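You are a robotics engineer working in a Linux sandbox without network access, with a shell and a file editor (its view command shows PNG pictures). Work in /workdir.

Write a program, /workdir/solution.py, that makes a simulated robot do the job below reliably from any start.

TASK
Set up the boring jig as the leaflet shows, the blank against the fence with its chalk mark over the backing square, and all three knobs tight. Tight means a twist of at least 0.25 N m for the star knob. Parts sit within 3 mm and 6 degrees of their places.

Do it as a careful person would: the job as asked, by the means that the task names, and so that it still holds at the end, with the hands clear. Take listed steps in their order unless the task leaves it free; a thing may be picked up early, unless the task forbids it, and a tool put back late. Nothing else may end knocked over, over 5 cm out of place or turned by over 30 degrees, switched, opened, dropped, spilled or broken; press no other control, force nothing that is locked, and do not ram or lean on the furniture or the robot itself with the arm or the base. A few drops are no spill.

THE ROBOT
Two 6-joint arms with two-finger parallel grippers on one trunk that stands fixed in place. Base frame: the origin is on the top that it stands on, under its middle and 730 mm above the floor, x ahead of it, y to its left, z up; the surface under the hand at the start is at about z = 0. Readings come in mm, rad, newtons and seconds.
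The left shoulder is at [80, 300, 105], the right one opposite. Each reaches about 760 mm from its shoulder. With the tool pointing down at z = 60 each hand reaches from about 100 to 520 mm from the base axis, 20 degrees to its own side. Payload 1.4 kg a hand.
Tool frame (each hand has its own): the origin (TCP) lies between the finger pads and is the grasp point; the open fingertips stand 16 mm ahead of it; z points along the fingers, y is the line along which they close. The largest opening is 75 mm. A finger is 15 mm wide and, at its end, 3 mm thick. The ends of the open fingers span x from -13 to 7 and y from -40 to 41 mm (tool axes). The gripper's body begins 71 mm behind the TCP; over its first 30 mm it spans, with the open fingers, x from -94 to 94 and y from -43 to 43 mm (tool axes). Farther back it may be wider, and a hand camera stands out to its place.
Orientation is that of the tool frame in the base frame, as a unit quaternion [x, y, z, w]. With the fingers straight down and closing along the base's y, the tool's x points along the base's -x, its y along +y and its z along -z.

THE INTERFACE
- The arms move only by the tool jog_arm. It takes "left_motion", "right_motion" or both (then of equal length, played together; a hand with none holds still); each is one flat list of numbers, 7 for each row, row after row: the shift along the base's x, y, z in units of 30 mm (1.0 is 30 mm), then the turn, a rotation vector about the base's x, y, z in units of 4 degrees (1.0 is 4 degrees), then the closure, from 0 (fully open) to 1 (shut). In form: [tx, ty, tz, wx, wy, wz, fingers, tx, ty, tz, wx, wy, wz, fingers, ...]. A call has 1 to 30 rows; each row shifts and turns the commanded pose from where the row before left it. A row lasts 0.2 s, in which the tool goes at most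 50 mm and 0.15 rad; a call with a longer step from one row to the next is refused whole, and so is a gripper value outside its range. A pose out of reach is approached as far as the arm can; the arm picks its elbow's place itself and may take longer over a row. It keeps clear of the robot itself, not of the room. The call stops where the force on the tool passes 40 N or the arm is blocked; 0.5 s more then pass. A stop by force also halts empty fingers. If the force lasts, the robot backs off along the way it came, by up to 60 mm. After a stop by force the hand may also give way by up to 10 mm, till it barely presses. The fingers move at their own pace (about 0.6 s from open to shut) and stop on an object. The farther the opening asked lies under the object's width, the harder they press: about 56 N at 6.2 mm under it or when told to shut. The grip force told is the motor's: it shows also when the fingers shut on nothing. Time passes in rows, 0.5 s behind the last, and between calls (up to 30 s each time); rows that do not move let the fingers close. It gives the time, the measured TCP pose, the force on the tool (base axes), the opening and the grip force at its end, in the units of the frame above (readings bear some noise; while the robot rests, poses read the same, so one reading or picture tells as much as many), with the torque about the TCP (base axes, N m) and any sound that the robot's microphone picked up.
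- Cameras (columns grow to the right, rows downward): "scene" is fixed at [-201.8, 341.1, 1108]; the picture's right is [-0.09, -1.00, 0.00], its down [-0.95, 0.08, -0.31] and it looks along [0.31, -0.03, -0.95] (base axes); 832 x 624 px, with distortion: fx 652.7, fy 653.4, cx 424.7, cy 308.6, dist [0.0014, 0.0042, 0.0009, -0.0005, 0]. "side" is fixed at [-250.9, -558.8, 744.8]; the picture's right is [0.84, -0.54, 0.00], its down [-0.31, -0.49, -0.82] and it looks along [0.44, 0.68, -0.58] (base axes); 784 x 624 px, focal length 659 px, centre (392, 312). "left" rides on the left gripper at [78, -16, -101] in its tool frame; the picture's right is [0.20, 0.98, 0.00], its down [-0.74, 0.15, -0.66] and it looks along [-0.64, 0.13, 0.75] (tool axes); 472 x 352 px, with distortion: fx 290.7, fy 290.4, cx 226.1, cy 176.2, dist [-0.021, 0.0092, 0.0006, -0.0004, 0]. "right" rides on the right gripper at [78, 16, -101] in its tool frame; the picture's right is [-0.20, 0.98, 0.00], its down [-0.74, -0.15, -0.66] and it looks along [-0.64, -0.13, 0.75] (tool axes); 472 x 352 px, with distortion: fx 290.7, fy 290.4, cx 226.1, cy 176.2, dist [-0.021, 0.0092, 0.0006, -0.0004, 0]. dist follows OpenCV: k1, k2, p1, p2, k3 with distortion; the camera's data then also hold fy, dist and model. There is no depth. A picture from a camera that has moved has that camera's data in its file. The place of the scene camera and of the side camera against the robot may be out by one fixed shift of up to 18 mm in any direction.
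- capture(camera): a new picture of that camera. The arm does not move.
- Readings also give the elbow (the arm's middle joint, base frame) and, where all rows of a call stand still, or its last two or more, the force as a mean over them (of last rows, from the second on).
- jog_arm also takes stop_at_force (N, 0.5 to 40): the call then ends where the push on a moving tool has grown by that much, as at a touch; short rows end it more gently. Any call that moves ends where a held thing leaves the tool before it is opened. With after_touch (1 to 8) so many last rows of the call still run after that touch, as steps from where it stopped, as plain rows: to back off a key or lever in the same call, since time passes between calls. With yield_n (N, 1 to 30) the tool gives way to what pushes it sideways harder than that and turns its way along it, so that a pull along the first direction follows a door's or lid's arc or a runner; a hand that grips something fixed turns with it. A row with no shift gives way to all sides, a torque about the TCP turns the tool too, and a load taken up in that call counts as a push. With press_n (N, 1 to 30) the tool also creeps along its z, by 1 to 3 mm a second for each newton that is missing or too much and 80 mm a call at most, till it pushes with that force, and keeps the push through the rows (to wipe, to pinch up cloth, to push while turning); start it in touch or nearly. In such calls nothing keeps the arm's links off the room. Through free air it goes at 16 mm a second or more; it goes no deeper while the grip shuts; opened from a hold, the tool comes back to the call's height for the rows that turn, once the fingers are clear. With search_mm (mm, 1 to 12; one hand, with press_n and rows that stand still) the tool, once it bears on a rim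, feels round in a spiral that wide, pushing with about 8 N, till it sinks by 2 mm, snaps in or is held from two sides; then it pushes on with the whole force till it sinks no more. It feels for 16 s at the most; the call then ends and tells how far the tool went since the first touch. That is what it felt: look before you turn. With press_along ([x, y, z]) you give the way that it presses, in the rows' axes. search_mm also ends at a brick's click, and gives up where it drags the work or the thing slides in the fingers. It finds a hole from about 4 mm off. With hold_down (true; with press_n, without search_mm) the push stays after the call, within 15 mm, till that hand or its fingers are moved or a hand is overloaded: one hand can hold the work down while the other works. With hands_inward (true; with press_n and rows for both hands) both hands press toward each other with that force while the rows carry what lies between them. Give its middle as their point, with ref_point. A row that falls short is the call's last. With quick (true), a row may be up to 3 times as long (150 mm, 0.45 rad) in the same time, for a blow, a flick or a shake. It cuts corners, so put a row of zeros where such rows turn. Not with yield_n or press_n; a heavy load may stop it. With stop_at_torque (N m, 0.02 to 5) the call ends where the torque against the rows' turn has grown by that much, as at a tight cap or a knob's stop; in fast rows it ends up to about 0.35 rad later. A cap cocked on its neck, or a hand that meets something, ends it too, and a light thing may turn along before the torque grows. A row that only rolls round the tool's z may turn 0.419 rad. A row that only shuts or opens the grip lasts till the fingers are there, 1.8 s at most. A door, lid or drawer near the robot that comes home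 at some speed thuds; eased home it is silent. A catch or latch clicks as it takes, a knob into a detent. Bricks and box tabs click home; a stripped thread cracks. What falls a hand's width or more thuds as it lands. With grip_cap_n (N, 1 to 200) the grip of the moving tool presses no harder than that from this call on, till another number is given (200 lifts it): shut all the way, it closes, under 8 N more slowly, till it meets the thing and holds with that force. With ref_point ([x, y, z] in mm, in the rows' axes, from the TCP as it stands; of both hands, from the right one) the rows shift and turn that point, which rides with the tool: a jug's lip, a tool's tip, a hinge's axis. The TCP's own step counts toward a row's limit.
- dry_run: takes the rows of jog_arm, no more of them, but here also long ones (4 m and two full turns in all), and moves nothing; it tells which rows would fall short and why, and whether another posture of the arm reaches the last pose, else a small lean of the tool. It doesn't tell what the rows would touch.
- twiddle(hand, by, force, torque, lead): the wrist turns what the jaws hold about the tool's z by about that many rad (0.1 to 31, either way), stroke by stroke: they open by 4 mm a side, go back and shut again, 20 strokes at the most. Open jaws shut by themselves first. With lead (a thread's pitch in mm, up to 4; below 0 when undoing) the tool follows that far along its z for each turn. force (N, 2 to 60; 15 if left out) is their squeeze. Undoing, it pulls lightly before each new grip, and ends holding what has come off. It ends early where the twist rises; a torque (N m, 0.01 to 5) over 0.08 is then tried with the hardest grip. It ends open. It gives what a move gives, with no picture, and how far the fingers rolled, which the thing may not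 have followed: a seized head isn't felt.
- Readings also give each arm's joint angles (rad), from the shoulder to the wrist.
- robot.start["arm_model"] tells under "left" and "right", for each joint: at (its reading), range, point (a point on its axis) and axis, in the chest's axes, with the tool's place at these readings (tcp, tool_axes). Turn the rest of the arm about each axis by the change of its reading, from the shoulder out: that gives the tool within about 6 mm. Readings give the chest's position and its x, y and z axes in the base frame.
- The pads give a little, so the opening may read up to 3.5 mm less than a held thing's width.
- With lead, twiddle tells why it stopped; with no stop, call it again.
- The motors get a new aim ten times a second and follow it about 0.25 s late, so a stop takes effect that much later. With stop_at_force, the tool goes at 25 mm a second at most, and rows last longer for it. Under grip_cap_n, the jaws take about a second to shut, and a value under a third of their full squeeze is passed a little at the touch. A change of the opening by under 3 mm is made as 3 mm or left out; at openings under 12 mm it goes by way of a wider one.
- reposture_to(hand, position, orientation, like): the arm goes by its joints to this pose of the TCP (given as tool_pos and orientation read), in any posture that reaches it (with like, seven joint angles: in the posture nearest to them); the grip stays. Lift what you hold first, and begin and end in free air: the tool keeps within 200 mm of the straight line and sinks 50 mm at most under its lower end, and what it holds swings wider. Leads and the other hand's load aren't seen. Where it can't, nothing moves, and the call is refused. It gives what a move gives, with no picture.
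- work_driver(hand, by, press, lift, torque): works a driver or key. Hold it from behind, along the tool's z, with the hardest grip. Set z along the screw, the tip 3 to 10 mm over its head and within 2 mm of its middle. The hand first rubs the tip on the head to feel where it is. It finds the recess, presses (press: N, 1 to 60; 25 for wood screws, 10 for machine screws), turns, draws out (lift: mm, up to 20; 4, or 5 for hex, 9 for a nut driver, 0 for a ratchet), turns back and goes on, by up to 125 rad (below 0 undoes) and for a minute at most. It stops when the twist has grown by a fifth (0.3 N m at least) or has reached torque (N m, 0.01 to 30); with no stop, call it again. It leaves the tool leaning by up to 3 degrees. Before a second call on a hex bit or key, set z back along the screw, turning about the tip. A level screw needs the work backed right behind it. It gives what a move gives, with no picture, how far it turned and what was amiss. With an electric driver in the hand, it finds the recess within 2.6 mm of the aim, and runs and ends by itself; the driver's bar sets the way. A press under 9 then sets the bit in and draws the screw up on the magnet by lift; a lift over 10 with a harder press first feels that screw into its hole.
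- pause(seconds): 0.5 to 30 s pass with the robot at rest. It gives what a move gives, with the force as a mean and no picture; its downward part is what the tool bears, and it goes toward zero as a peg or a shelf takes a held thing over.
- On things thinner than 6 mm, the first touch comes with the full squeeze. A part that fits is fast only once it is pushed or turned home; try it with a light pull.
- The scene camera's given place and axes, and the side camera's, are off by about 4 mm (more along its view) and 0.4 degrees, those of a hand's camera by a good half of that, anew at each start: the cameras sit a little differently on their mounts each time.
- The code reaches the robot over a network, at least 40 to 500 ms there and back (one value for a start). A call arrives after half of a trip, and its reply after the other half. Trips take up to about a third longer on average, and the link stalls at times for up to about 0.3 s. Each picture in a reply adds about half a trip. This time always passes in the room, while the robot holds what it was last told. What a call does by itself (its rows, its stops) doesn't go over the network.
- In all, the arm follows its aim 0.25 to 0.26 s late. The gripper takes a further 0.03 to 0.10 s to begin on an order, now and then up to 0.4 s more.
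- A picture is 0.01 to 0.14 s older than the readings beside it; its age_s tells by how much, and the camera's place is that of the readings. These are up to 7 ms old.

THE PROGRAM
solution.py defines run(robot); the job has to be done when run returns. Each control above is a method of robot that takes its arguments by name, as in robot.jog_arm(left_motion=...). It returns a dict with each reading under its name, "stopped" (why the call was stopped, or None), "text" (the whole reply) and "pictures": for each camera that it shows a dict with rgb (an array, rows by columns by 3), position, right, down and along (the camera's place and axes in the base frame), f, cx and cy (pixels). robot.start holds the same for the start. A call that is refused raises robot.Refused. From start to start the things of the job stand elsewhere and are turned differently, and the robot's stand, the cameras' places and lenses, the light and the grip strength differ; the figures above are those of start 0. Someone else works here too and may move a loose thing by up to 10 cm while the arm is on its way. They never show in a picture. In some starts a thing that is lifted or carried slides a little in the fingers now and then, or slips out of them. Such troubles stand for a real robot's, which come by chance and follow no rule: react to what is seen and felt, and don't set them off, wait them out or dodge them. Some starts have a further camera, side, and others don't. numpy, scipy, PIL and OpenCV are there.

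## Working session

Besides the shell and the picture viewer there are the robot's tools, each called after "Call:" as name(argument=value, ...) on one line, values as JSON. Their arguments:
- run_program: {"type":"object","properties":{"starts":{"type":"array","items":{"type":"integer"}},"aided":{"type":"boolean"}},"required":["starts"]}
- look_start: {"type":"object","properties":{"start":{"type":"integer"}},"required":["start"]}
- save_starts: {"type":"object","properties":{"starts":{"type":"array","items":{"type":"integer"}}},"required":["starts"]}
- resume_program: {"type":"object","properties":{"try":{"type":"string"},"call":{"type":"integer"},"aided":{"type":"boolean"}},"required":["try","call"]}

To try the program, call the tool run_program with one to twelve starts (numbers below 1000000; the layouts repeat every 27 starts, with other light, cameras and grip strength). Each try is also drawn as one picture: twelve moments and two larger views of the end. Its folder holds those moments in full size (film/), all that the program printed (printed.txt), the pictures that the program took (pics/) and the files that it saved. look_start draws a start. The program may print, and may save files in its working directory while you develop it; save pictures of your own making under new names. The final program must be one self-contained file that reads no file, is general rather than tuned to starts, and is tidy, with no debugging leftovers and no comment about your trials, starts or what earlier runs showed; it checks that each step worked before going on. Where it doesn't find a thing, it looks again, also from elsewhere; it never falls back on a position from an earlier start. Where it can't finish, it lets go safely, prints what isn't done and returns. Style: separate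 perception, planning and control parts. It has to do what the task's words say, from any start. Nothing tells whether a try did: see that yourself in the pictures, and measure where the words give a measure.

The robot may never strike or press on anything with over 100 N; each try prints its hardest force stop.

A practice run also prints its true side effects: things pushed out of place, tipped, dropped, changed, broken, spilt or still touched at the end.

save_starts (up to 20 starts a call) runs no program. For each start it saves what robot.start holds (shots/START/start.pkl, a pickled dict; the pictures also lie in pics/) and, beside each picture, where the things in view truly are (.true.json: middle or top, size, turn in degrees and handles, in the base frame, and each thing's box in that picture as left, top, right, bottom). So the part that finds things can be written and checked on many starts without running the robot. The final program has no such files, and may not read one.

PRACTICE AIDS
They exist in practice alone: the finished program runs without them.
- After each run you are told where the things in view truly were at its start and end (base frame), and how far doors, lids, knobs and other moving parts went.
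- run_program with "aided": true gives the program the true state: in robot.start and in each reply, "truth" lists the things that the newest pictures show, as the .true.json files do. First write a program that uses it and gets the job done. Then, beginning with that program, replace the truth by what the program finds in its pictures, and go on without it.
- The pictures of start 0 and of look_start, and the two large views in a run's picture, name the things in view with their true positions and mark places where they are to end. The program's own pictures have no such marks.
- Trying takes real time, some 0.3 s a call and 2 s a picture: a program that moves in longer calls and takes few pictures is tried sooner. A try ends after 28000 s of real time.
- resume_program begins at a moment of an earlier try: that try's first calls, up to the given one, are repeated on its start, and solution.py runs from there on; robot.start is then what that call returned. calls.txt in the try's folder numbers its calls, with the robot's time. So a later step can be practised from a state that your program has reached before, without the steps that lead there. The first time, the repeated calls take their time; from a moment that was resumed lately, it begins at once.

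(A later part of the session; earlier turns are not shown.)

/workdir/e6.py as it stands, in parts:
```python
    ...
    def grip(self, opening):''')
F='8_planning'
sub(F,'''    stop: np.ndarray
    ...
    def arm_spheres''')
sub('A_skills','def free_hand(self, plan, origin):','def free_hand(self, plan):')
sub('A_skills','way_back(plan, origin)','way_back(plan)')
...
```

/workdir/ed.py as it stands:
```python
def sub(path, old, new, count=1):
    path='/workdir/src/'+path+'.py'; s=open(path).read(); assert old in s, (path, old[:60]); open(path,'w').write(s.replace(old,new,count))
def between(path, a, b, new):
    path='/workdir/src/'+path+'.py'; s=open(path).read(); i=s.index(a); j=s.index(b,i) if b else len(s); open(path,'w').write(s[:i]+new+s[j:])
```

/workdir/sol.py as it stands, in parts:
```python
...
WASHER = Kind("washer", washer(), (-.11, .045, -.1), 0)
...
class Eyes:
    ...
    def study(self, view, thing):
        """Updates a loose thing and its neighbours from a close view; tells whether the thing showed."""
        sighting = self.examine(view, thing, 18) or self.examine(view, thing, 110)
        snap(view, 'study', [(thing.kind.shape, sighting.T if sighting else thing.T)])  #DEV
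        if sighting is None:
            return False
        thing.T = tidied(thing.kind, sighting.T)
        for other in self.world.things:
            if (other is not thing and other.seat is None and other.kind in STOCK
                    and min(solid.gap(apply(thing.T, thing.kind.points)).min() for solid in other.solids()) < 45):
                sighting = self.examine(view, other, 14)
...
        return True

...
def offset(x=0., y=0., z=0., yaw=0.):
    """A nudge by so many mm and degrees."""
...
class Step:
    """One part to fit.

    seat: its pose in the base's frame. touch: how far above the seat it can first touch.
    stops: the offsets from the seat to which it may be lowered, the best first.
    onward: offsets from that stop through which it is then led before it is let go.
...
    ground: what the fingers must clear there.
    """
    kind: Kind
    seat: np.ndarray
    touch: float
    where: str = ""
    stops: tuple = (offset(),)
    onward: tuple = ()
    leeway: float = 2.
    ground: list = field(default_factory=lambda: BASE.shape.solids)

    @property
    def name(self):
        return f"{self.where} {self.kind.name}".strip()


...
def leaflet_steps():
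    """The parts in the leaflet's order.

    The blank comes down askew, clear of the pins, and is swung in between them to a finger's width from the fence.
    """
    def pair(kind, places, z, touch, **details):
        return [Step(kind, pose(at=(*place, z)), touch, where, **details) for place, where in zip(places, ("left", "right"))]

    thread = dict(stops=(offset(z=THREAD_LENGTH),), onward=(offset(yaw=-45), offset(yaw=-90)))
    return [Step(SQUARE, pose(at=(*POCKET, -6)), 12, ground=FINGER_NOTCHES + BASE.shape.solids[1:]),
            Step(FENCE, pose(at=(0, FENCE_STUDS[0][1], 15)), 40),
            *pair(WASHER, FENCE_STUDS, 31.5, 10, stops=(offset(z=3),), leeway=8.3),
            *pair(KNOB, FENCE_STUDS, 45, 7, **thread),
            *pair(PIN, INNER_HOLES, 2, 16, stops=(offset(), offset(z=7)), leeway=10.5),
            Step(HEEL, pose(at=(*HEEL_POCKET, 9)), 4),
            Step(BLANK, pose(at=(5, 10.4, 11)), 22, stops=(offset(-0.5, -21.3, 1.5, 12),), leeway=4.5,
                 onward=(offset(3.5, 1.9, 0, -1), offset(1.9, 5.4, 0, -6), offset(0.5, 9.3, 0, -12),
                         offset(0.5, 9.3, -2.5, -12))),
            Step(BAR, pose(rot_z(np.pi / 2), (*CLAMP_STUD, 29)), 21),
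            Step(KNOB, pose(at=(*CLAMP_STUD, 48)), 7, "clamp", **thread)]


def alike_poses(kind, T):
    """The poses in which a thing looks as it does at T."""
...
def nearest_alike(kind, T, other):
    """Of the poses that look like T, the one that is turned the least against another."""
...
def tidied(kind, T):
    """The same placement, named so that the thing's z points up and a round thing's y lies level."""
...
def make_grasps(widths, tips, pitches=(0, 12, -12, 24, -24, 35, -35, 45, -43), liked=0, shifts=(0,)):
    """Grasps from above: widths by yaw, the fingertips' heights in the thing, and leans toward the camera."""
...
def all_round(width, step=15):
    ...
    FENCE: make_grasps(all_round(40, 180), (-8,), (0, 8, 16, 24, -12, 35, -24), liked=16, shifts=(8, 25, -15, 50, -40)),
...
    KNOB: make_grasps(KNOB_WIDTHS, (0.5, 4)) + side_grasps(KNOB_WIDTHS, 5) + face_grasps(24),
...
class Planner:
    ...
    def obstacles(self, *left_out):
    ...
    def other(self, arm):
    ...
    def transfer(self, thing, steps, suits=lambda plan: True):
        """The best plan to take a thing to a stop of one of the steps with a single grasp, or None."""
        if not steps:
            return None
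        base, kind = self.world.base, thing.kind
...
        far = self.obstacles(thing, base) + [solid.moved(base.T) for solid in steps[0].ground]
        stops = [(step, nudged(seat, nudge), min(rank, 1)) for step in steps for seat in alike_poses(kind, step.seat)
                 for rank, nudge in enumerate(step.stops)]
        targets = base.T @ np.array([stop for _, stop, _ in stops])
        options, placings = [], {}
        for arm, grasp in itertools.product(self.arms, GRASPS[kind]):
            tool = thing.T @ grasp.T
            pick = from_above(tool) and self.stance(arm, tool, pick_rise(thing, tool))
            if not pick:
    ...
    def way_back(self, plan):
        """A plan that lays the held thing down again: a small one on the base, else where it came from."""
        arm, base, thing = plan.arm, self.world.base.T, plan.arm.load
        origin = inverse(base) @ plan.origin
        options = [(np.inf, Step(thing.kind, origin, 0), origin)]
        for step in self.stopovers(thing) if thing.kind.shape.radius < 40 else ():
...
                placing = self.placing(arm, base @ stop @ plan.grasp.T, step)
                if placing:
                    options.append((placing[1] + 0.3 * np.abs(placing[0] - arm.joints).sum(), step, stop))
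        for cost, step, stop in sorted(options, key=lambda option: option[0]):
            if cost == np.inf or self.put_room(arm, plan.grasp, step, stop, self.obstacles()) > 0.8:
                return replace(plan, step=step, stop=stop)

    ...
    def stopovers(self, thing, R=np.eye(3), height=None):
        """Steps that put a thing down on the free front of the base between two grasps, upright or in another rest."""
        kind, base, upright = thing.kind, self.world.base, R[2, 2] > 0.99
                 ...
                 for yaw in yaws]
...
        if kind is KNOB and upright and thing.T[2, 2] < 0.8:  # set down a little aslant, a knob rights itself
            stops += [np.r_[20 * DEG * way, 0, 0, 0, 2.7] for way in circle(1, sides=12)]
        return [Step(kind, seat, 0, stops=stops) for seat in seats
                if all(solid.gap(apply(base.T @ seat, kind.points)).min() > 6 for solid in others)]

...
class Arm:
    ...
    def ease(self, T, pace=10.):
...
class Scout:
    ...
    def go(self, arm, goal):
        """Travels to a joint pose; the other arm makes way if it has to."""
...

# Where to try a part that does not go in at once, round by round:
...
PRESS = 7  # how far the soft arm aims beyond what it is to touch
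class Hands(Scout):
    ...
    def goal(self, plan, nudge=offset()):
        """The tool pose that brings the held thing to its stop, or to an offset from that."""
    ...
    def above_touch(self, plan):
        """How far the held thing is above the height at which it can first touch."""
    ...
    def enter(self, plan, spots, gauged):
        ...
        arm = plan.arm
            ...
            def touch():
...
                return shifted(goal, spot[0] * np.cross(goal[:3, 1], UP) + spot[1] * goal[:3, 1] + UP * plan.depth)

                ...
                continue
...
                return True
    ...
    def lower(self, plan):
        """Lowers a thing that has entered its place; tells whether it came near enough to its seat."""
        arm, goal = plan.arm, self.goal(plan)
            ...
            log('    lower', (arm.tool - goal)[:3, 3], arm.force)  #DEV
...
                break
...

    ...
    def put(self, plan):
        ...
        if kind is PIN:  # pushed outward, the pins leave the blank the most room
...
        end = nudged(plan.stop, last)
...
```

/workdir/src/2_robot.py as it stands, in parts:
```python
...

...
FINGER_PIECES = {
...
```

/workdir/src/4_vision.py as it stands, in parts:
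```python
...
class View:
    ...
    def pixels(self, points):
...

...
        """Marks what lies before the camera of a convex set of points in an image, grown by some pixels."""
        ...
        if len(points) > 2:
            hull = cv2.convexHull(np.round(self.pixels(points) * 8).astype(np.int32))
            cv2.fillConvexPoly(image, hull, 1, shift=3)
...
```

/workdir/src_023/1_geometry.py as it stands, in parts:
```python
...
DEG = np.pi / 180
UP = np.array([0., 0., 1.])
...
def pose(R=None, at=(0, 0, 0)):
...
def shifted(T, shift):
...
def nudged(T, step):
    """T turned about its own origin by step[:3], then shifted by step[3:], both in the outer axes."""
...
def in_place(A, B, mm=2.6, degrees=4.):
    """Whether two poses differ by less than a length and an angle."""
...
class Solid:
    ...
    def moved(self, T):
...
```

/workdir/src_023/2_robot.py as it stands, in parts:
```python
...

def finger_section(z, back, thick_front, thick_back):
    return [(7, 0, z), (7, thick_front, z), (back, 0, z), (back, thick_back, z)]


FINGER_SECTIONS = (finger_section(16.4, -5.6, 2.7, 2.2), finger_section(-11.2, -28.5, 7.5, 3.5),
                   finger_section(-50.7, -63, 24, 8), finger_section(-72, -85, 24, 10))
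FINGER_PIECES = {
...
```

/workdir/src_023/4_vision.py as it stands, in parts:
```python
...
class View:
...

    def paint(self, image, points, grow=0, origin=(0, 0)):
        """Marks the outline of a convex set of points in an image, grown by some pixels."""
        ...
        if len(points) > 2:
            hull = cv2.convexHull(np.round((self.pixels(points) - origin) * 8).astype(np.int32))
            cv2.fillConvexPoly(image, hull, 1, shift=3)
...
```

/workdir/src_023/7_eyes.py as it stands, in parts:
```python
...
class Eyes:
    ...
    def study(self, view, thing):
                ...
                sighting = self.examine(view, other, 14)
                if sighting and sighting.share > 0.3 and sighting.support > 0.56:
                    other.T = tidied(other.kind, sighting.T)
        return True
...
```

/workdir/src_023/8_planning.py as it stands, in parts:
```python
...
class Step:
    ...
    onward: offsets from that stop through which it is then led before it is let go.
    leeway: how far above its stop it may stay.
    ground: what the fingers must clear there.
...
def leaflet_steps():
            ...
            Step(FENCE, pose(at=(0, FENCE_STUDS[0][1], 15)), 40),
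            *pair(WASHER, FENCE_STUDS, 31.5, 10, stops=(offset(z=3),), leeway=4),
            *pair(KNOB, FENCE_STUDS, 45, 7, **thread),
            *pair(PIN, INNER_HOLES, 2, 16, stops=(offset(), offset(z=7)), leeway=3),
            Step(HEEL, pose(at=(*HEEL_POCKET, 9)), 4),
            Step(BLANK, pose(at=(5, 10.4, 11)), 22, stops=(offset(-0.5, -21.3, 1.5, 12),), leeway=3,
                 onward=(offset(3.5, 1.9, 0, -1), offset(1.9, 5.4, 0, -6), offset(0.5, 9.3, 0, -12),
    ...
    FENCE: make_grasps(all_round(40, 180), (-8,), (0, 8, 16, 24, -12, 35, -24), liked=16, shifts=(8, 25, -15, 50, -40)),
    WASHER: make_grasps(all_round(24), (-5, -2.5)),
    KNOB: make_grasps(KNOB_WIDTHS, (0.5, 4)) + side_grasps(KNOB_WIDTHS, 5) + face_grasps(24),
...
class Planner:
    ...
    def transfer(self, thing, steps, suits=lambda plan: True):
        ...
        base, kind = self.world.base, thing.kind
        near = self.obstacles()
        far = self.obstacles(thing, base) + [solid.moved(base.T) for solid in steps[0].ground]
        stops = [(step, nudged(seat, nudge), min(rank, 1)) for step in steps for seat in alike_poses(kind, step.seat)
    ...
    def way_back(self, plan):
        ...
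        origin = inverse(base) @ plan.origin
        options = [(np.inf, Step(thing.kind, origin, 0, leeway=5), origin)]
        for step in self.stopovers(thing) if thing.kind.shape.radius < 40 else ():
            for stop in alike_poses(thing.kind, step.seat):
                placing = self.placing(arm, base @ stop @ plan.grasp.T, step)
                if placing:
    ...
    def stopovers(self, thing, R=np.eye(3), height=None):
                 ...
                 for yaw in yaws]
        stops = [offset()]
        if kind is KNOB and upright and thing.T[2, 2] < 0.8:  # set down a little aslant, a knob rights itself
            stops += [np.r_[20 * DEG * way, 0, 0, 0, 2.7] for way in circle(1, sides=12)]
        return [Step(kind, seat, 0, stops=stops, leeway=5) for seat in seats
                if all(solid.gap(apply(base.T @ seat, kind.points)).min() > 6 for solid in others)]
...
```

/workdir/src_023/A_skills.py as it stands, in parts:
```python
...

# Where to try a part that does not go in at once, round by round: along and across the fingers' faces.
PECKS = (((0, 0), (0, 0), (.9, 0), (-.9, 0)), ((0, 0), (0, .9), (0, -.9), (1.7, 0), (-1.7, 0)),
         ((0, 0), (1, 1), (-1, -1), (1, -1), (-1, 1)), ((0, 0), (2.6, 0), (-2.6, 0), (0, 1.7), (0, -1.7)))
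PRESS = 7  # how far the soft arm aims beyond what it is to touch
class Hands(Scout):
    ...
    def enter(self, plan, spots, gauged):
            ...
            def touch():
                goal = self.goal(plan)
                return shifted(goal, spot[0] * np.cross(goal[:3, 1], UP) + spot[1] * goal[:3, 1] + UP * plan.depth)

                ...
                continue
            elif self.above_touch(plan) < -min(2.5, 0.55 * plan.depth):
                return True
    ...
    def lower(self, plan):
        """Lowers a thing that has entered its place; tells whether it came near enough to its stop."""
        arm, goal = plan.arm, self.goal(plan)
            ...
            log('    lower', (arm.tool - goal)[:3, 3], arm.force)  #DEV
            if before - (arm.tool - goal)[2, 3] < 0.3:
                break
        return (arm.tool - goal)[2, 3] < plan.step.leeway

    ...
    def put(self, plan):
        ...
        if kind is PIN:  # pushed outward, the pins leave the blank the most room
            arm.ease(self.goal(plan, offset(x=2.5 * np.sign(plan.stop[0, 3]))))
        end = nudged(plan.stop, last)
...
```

```bash
cd /workdir && python3 - <<'E'
from ed import *
sub('4_vision','def paint(self, image, points, grow=0, origin=(0, 0)):','def paint(self, image, points, grow=0):')
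sub('4_vision','np.round((self.pixels(points) - origin) * 8)','np.round(self.pixels(points) * 8)')
sub('7_eyes','''                if sighting and sighting.share > 0.3 and sighting.support > 0.56:
                    other.T = tidied(other.kind, sighting.T)''','''                if sighting and sighting.support > 0.56:
                    stayed = in_place(nearest_alike(other.kind, sighting.T, other.T), other.T, 15, 15)
                    other.T = tidied(other.kind, sighting.T) if sighting.share > (0.3 if stayed else 0.75) else other.T''')
sub('2_robot','''def finger_section(z, back, thick_front, thick_back):
    return [(7, 0, z), (7, thick_front, z), (back, 0, z), (back, thick_back, z)]


FINGER_SECTIONS = (finger_section(16.4, -5.6, 2.7, 2.2), finger_section(-11.2, -28.5, 7.5, 3.5),
                   finger_section(-50.7, -63, 24, 8), finger_section(-72, -85, 24, 10))''','''FINGER_SECTIONS = [[(x, y, z) for x in (7, back) for y in (0, thickness)]
                   for z, back, thickness in ((16.4, -5.6, 2.7), (-11.2, -28.5, 7.5), (-50.7, -63, 24), (-72, -85, 24))]''')
sub('8_planning','leeway: how far above its stop it may stay.','leeway: how far above its seat it may be let go.')
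sub('8_planning','stops=(offset(z=3),), leeway=4),','stops=(offset(z=3),), leeway=8.3),')
sub('8_planning','stops=(offset(), offset(z=7)), leeway=3),','stops=(offset(), offset(z=7)), leeway=10.5),')
sub('8_planning','stops=(offset(-0.5, -21.3, 1.5, 12),), leeway=3,','stops=(offset(-0.5, -21.3, 1.5, 12),), leeway=4.5,')
sub('8_planning','WASHER: make_grasps(all_round(24), (-5, -2.5)),','WASHER: make_grasps(all_round(24), (-5, -2.2)),')
sub('8_planning','''        near = self.obstacles()
        far =''','''        near = [solid.moved(pose(at=-UP * (2 if kind is WASHER else 0))) for solid in self.obstacles()]  # tips may graze
        far =''')
sub('8_planning','Step(thing.kind, origin, 0, leeway=5), origin)]','Step(thing.kind, origin, 0), origin)]')
sub('8_planning','''            for stop in alike_poses(thing.kind, step.seat):
                placing =''','''            for stop in alike_poses(thing.kind, nudged(step.seat, step.stops[0])):
                placing =''')
sub('8_planning','''        stops = [offset()]
''','''        stops = [offset(z=5.5 if kind is WASHER else 0)]
''')
sub('8_planning','Step(kind, seat, 0, stops=stops, leeway=5)','Step(kind, seat, 0, stops=stops)')
sub('A_skills','''# Where to try a part that does not go in at once, round by round: along and across the fingers' faces.
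PECKS = (((0, 0), (0, 0), (.9, 0), (-.9, 0)), ((0, 0), (0, .9), (0, -.9), (1.7, 0), (-1.7, 0)),
         ((0, 0), (1, 1), (-1, -1), (1, -1), (-1, 1)), ((0, 0), (2.6, 0), (-2.6, 0), (0, 1.7), (0, -1.7)))''','''# Where to try a part that does not go in at once, round by round:
# shifted along and across the fingers' faces, and turned by so many mm at its ends.
PECKS = (((0, 0, 0), (0, 0, 0), (.9, 0, 0), (-.9, 0, 0)),
         ((0, 0, 0), (0, .9, 0), (0, -.9, 0), (0, 0, 1), (0, 0, -1), (1.7, 0, 0), (-1.7, 0, 0)),
         ((0, 0, 0), (1, 1, 0), (-1, -1, 0), (1, -1, 0), (-1, 1, 0)),
         ((0, 0, 0), (2.6, 0, 0), (-2.6, 0, 0), (0, 1.7, 0), (0, -1.7, 0), (0, 0, 1.8), (0, 0, -1.8)))''')
sub('A_skills','''                goal = self.goal(plan)
                return shifted(goal, spot[0]''','''                goal = self.goal(plan, offset(yaw=spot[2] / plan.step.kind.shape.radius / DEG))
                return shifted(goal, spot[0]''')
sub('A_skills','elif self.above_touch(plan) < -min(2.5, 0.55 * plan.depth):','elif self.above_touch(plan) < -min(2.5, plan.step.touch - plan.step.leeway):')
sub('A_skills','''tells whether it came near enough to its stop."""''','''tells whether it came near enough to its seat."""''')
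sub('A_skills','''            if before - (arm.tool - goal)[2, 3] < 0.3:
                break
        return (arm.tool - goal)[2, 3] < plan.step.leeway''','''            if before - (arm.tool - goal)[2, 3] < min(2.5, 0.25 * before):
                break
        return self.above_touch(plan) + plan.step.touch < plan.step.leeway''')
sub('A_skills','''            arm.ease(self.goal(plan, offset(x=2.5 * np.sign(plan.stop[0, 3]))))''','''            arm.ease(self.goal(plan, offset(x=2.5 * np.sign(plan.stop[0, 3]), z=self.above_touch(plan) + plan.depth)))''')
E
grep -n "def nudged" -A6 src/1_geometry.py; python3 build.py offline; (python3 t_plan.py 0 1 2 3 4 5 6 7 8 9 10 11 12 13 > v/p1.txt 2>&1 &  python3 t_plan.py 14 15 16 17 18 19 20 21 22 23 24 25 26 > v/p2.txt 2>&1; wait); cat v/p1.txt v/p2.txt | cut -c1-260
```

```text
54:def nudged(T, step):
55-    """T turned about its own origin by step[:3], then shifted by step[3:], both in the outer axes."""
56-    return pose(turn(step[:3]) @ T[:3, :3], T[:3, 3] + step[3:])
57-
58-
59-def swung(T, centre, angle):
60-    """T turned about the upright through a point."""
2758 lines
0 [228 300] squ:l+0/1|fen:l+16/0|was:l+0/2|was:l+0/2|kno:l+0/1 Tl+0:240|kno:l+0/0 Tl+0:240|pin:l+0/0|pin:l+90/3 >90 l+45/6|blo:l+0/0 l-12/1|bla:l+0/3 push l|bar:l+0/2|kno:l+0/0 Tl+0:120 7
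1 [278 -50] squ:r+0/4|fen:r+16/0|was:l+0/2|was:l-24/4|kno:l+0/1 Tl+0:240|kno:l+0/0 r+0/0 Tr+0:230|pin:r+0/0|pin:r+0/0|blo:r-12/1|bla:r+0/1 push r|bar:r+0/0|kno:l+12/1 Tr+0:240 6
2 [278 350] squ:l+0/2 l+0/3|fen:l+16/0|was:l+0/2|was:l+0/2|kno:l+0/1 Tl+0:240|kno:l+0/0 Tl+0:240|pin:l+0/1|pin:l+0/1|blo:l+0/1|bla:l+0/2 push l|bar:l+0/0|kno:l+0/1 Tl+0:250 7
3 [278 459] squ:l+0/1|fen:l+16/0|was:l+24/4|was:l+0/2|kno:l+35/3 l+12/1 Tl+0:230|kno:l+24/2 l+0/0 Tl+0:240|pin:l+0/0|pin:l+0/0|blo:l+0/0|bla:l+0/1 push l|bar:l+0/0|kno:l+0/1 Tl+0:240 4
4 [278 150] squ:l+0/1|fen:l+16/1|was:l+0/2|was:l+0/2|kno:l+0/1 Tl+0:240|kno:l+12/1 Tl+0:230|pin:l+0/0|pin:l+0/0|blo:r+0/4|bla:l+12/3 push l|bar:l+12/1|kno:l+0/0 Tl+0:230 5
5 [228   0] squ:r+0/5|fen:l+16/0|was:l+0/2|was:l-12/3|kno:l+0/0 Tl+0:240|kno:l+0/0 r+0/0 Tr+0:240|pin:l+0/0|pin:r+0/1|blo:r+0/0|bla:r+0/1 push r|bar:r+0/0|kno:l+0/0 Tr+0:240 6
6 [278 150] squ:l+35/4|fen:l+16/0|was:l+0/2|was:l+0/2|kno:l+0/1 Tl+0:240|kno:l+12/1 Tl+0:230|pin:l+0/0|pin:l-12/1|blo:l+0/1|bla:l+24/3 push l|bar:l+12/2|kno:l+285/6 l+0/0 Tl+0:230 6
7 [278 446] squ:l-24/2 l+0/3|fen:l+16/0|was:l-12/3|was:l+0/2|kno:l+35/3 l+12/1 Tl+0:230|kno:l+24/2 l+0/0 Tl+0:240|pin:l+0/0|pin:l-24/2|blo:l-12/1|bla:l+0/1 push l|bar:l+0/0|kno:l+0/1 Tl+0:240 6
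8 [278 -50] squ:l+35/4|fen:l+35/3|was:l+0/2|was:l-24/4|kno:l+0/1 Tl+0:240|kno:l+0/0 r+0/3 Tr+0:230|pin:l+0/0|pin:r+0/0|blo:r+0/0|bla:r+0/1 push r|bar:r+0/0|kno:l+12/1 Tr+0:240 5
9 [278 -50] squ:r+0/4|fen:r+16/0|was:l+0/2|was:l-24/4|kno:l+0/1 Tl+0:240|kno:l+0/0 r+0/0 Tr+0:230|pin:l+0/0|pin:l-12/1|blo:l-12/2|bla:r+0/0 l+12/3 push r|bar:r+0/0|kno:l+12/2 Tr+0:240 5
10 [278 -50] squ:r+0/4|fen:r+16/0|was:l+0/2|was:l-24/4|kno:l+0/1 Tl+0:240|kno:r+12/1 Tr+0:230|pin:r+0/0|pin:l-12/1|blo:r+0/0|bla:r+0/0 l+12/3 push r|bar:r+0/0|kno:l-43/4 r+0/0 Tr+0:240 6
11 [228 300] squ:l+0/1|fen:l+16/0|was:l+0/2|was:l+0/2|kno:l+0/1 Tl+0:240|kno:l+0/0 Tl+0:240|pin:l+0/0|pin:l+0/1|blo:l-12/2|bla:l+0/2 push l|bar:l+24/9 l+0/2|kno:l+0/0 Tl+0:120 4
12 [278 250] squ:l+0/1|fen:l+16/0|was:l+0/2|was:l+0/2|kno:l+0/1 Tl+0:240|kno:l+0/0 Tl+0:240|pin:l+0/1|pin:l+0/0|blo:l+0/1|bla:l+0/2 push l|bar:l+12/1|kno:l+0/0 Tl+0:250 4
13 [278 -50] squ:haull[60 36] l+0/1|fen:l+24/1|was:l+0/2|was:l-24/4|kno:l+0/1 Tl+0:240|kno:l+0/0 r+0/3 Tr+0:230|pin:l+0/0|pin:r-12/1|blo:r+0/0|bla:r+0/0 l+12/3 push r|bar:r+0/0|kno:l+12/1 Tr+0:240 10
14 [228   0] squ:l+0/1|fen:l+16/0|was:l+0/2|was:l-12/3|kno:l+0/0 Tl+0:240|kno:l+0/0 r+0/3 Tr+0:240|pin:r+0/0|pin:l-12/1|blo:r+0/1|bla:r+0/0 l+0/3 push r|bar:r+0/0|kno:l+0/1 Tr+0:240 7
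15 [278 200] squ:l+0/1|fen:l+16/0|was:l+0/2|was:l+0/2|kno:l+0/1 Tl+0:240|kno:l+0/0 Tl+0:240|pin:l+0/1|pin:l+0/0|blo:l+0/0|bla:l+24/3 push l|bar:l+0/6|kno:l+12/1 Tl+0:240 4
16 [278  50] squ:l+0/1|fen:l+16/0|was:l+0/2|was:l-12/3|kno:l+0/1 Tl+0:230|kno:l+0/0 r+12/4 Tr+0:240|pin:l+0/0|pin:r+0/0|blo:r-12/1|bla:r+0/2 push r|bar:r+0/0|kno:l+0/1 Tr+0:240 6
17 [278  50] squ:r+0/6 l+0/3|fen:r+16/0|was:l+0/2|was:l-12/3|kno:l+0/1 Tl+0:230|kno:l+0/0 r+0/0 Tr+0:240|pin:l+0/0|pin:l+0/0|blo:l+0/0|bla:r+0/2 push r|bar:r+0/0|kno:l+12/1 Tr+0:240 10
18 [278 150] squ:l+0/1|fen:l+16/0|was:l+0/2|was:l+0/2|kno:l+0/1 Tl+0:240|kno:l+12/1 Tl+0:230|pin:l+0/0|pin:l+0/1|blo:l+0/1|bla:l-24/2 l+0/3 push l|bar:l+12/1|kno:l+45/3 l+0/0 Tl+0:230 6
19 [278 200] squ:l+0/1|fen:l+16/0|was:l+0/2|was:l+0/2|kno:l+0/1 Tl+0:240|kno:l+0/0 Tl+0:240|pin:l-12/1|pin:l-24/2|blo:l+0/0|bla:l+24/3 push l|bar:l+24/2|kno:l+0/0 Tl+0:240 4
20 [228  50] squ:l+12/2|fen:l+16/0|was:l+0/2|was:l+0/2|kno:l+0/0 Tl+0:240|kno:l+12/1 Tl+12:180|pin:l+0/0|pin:l+0/0|blo:l+0/1|bla:haull[21 66] r+12/4 l+0/2 push r|bar:r+0/0|kno:l+0/0 Tl+0:230 7
21 [278 150] squ:l+0/1|fen:l+16/1|was:l+0/2|was:l+0/2|kno:l+0/1 Tl+0:240|kno:l+12/1 Tl+0:230|pin:l+0/1|pin:l+0/0|blo:r+0/3|bla:r+24/3 push l|bar:l+12/1|kno:l+45/6 l+0/0 Tl+0:230 5
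22 [278 150] squ:l-12/3|fen:l+16/0|was:l+0/2|was:l+0/2|kno:l+0/1 Tl+0:240|kno:l+12/1 Tl+0:230|pin:l+0/1|pin:l+0/0|blo:l+0/1|bla:r+24/6 push l|bar:r-12/2|kno:l+0/0 Tl+0:230 5
23 [278 250] squ:l+0/1|fen:l+16/0|was:l+0/2|was:l+0/2|kno:l+0/1 Tl+0:240|kno:l+0/0 Tl+0:240|pin:l+0/1|pin:l+0/0|blo:l+12/1|bla:l+0/3 push l|bar:haull[ 66 -20] l+0/0|kno:l+270/3 >50 l+35/2 l+0/0 Tl+0:250 8
24 [278 350] squ:l+12/2|fen:l+16/0|was:l+0/2|was:l+0/2|kno:l+0/1 Tl+0:240|kno:l+0/0 Tl+0:240|pin:l+0/0|pin:l+0/1|blo:l+0/1|bla:l+0/2 push l|bar:l+12/2 l+0/2|kno:l+35/2 l+0/0 Tl+0:250 4
25 [278 200] squ:l+24/3|fen:l+16/0|was:l+0/2|was:l+0/2|kno:l+0/1 Tl+0:240|kno:l+0/0 Tl+0:240|pin:l+0/1|pin:l-12/1|blo:l+12/1|bla:l+0/3 push l|bar:l+0/2|kno:l+0/0 Tl+0:240 4
26 [228 300] squ:l+24/3|fen:l+16/0|was:l+0/2|was:l+0/2|kno:l+0/1 Tl+0:240|kno:l+0/0 Tl+0:240|pin:l+12/1|pin:l+90/3 >90 l+45/6|blo:l+0/0 l-12/1|bla:l+0/2 push l|bar:l+0/0|kno:l+0/0 Tl+0:120 6
```

```bash
cd /workdir && python3 build.py && cp -r src src_024
```

```text
2758 lines
```

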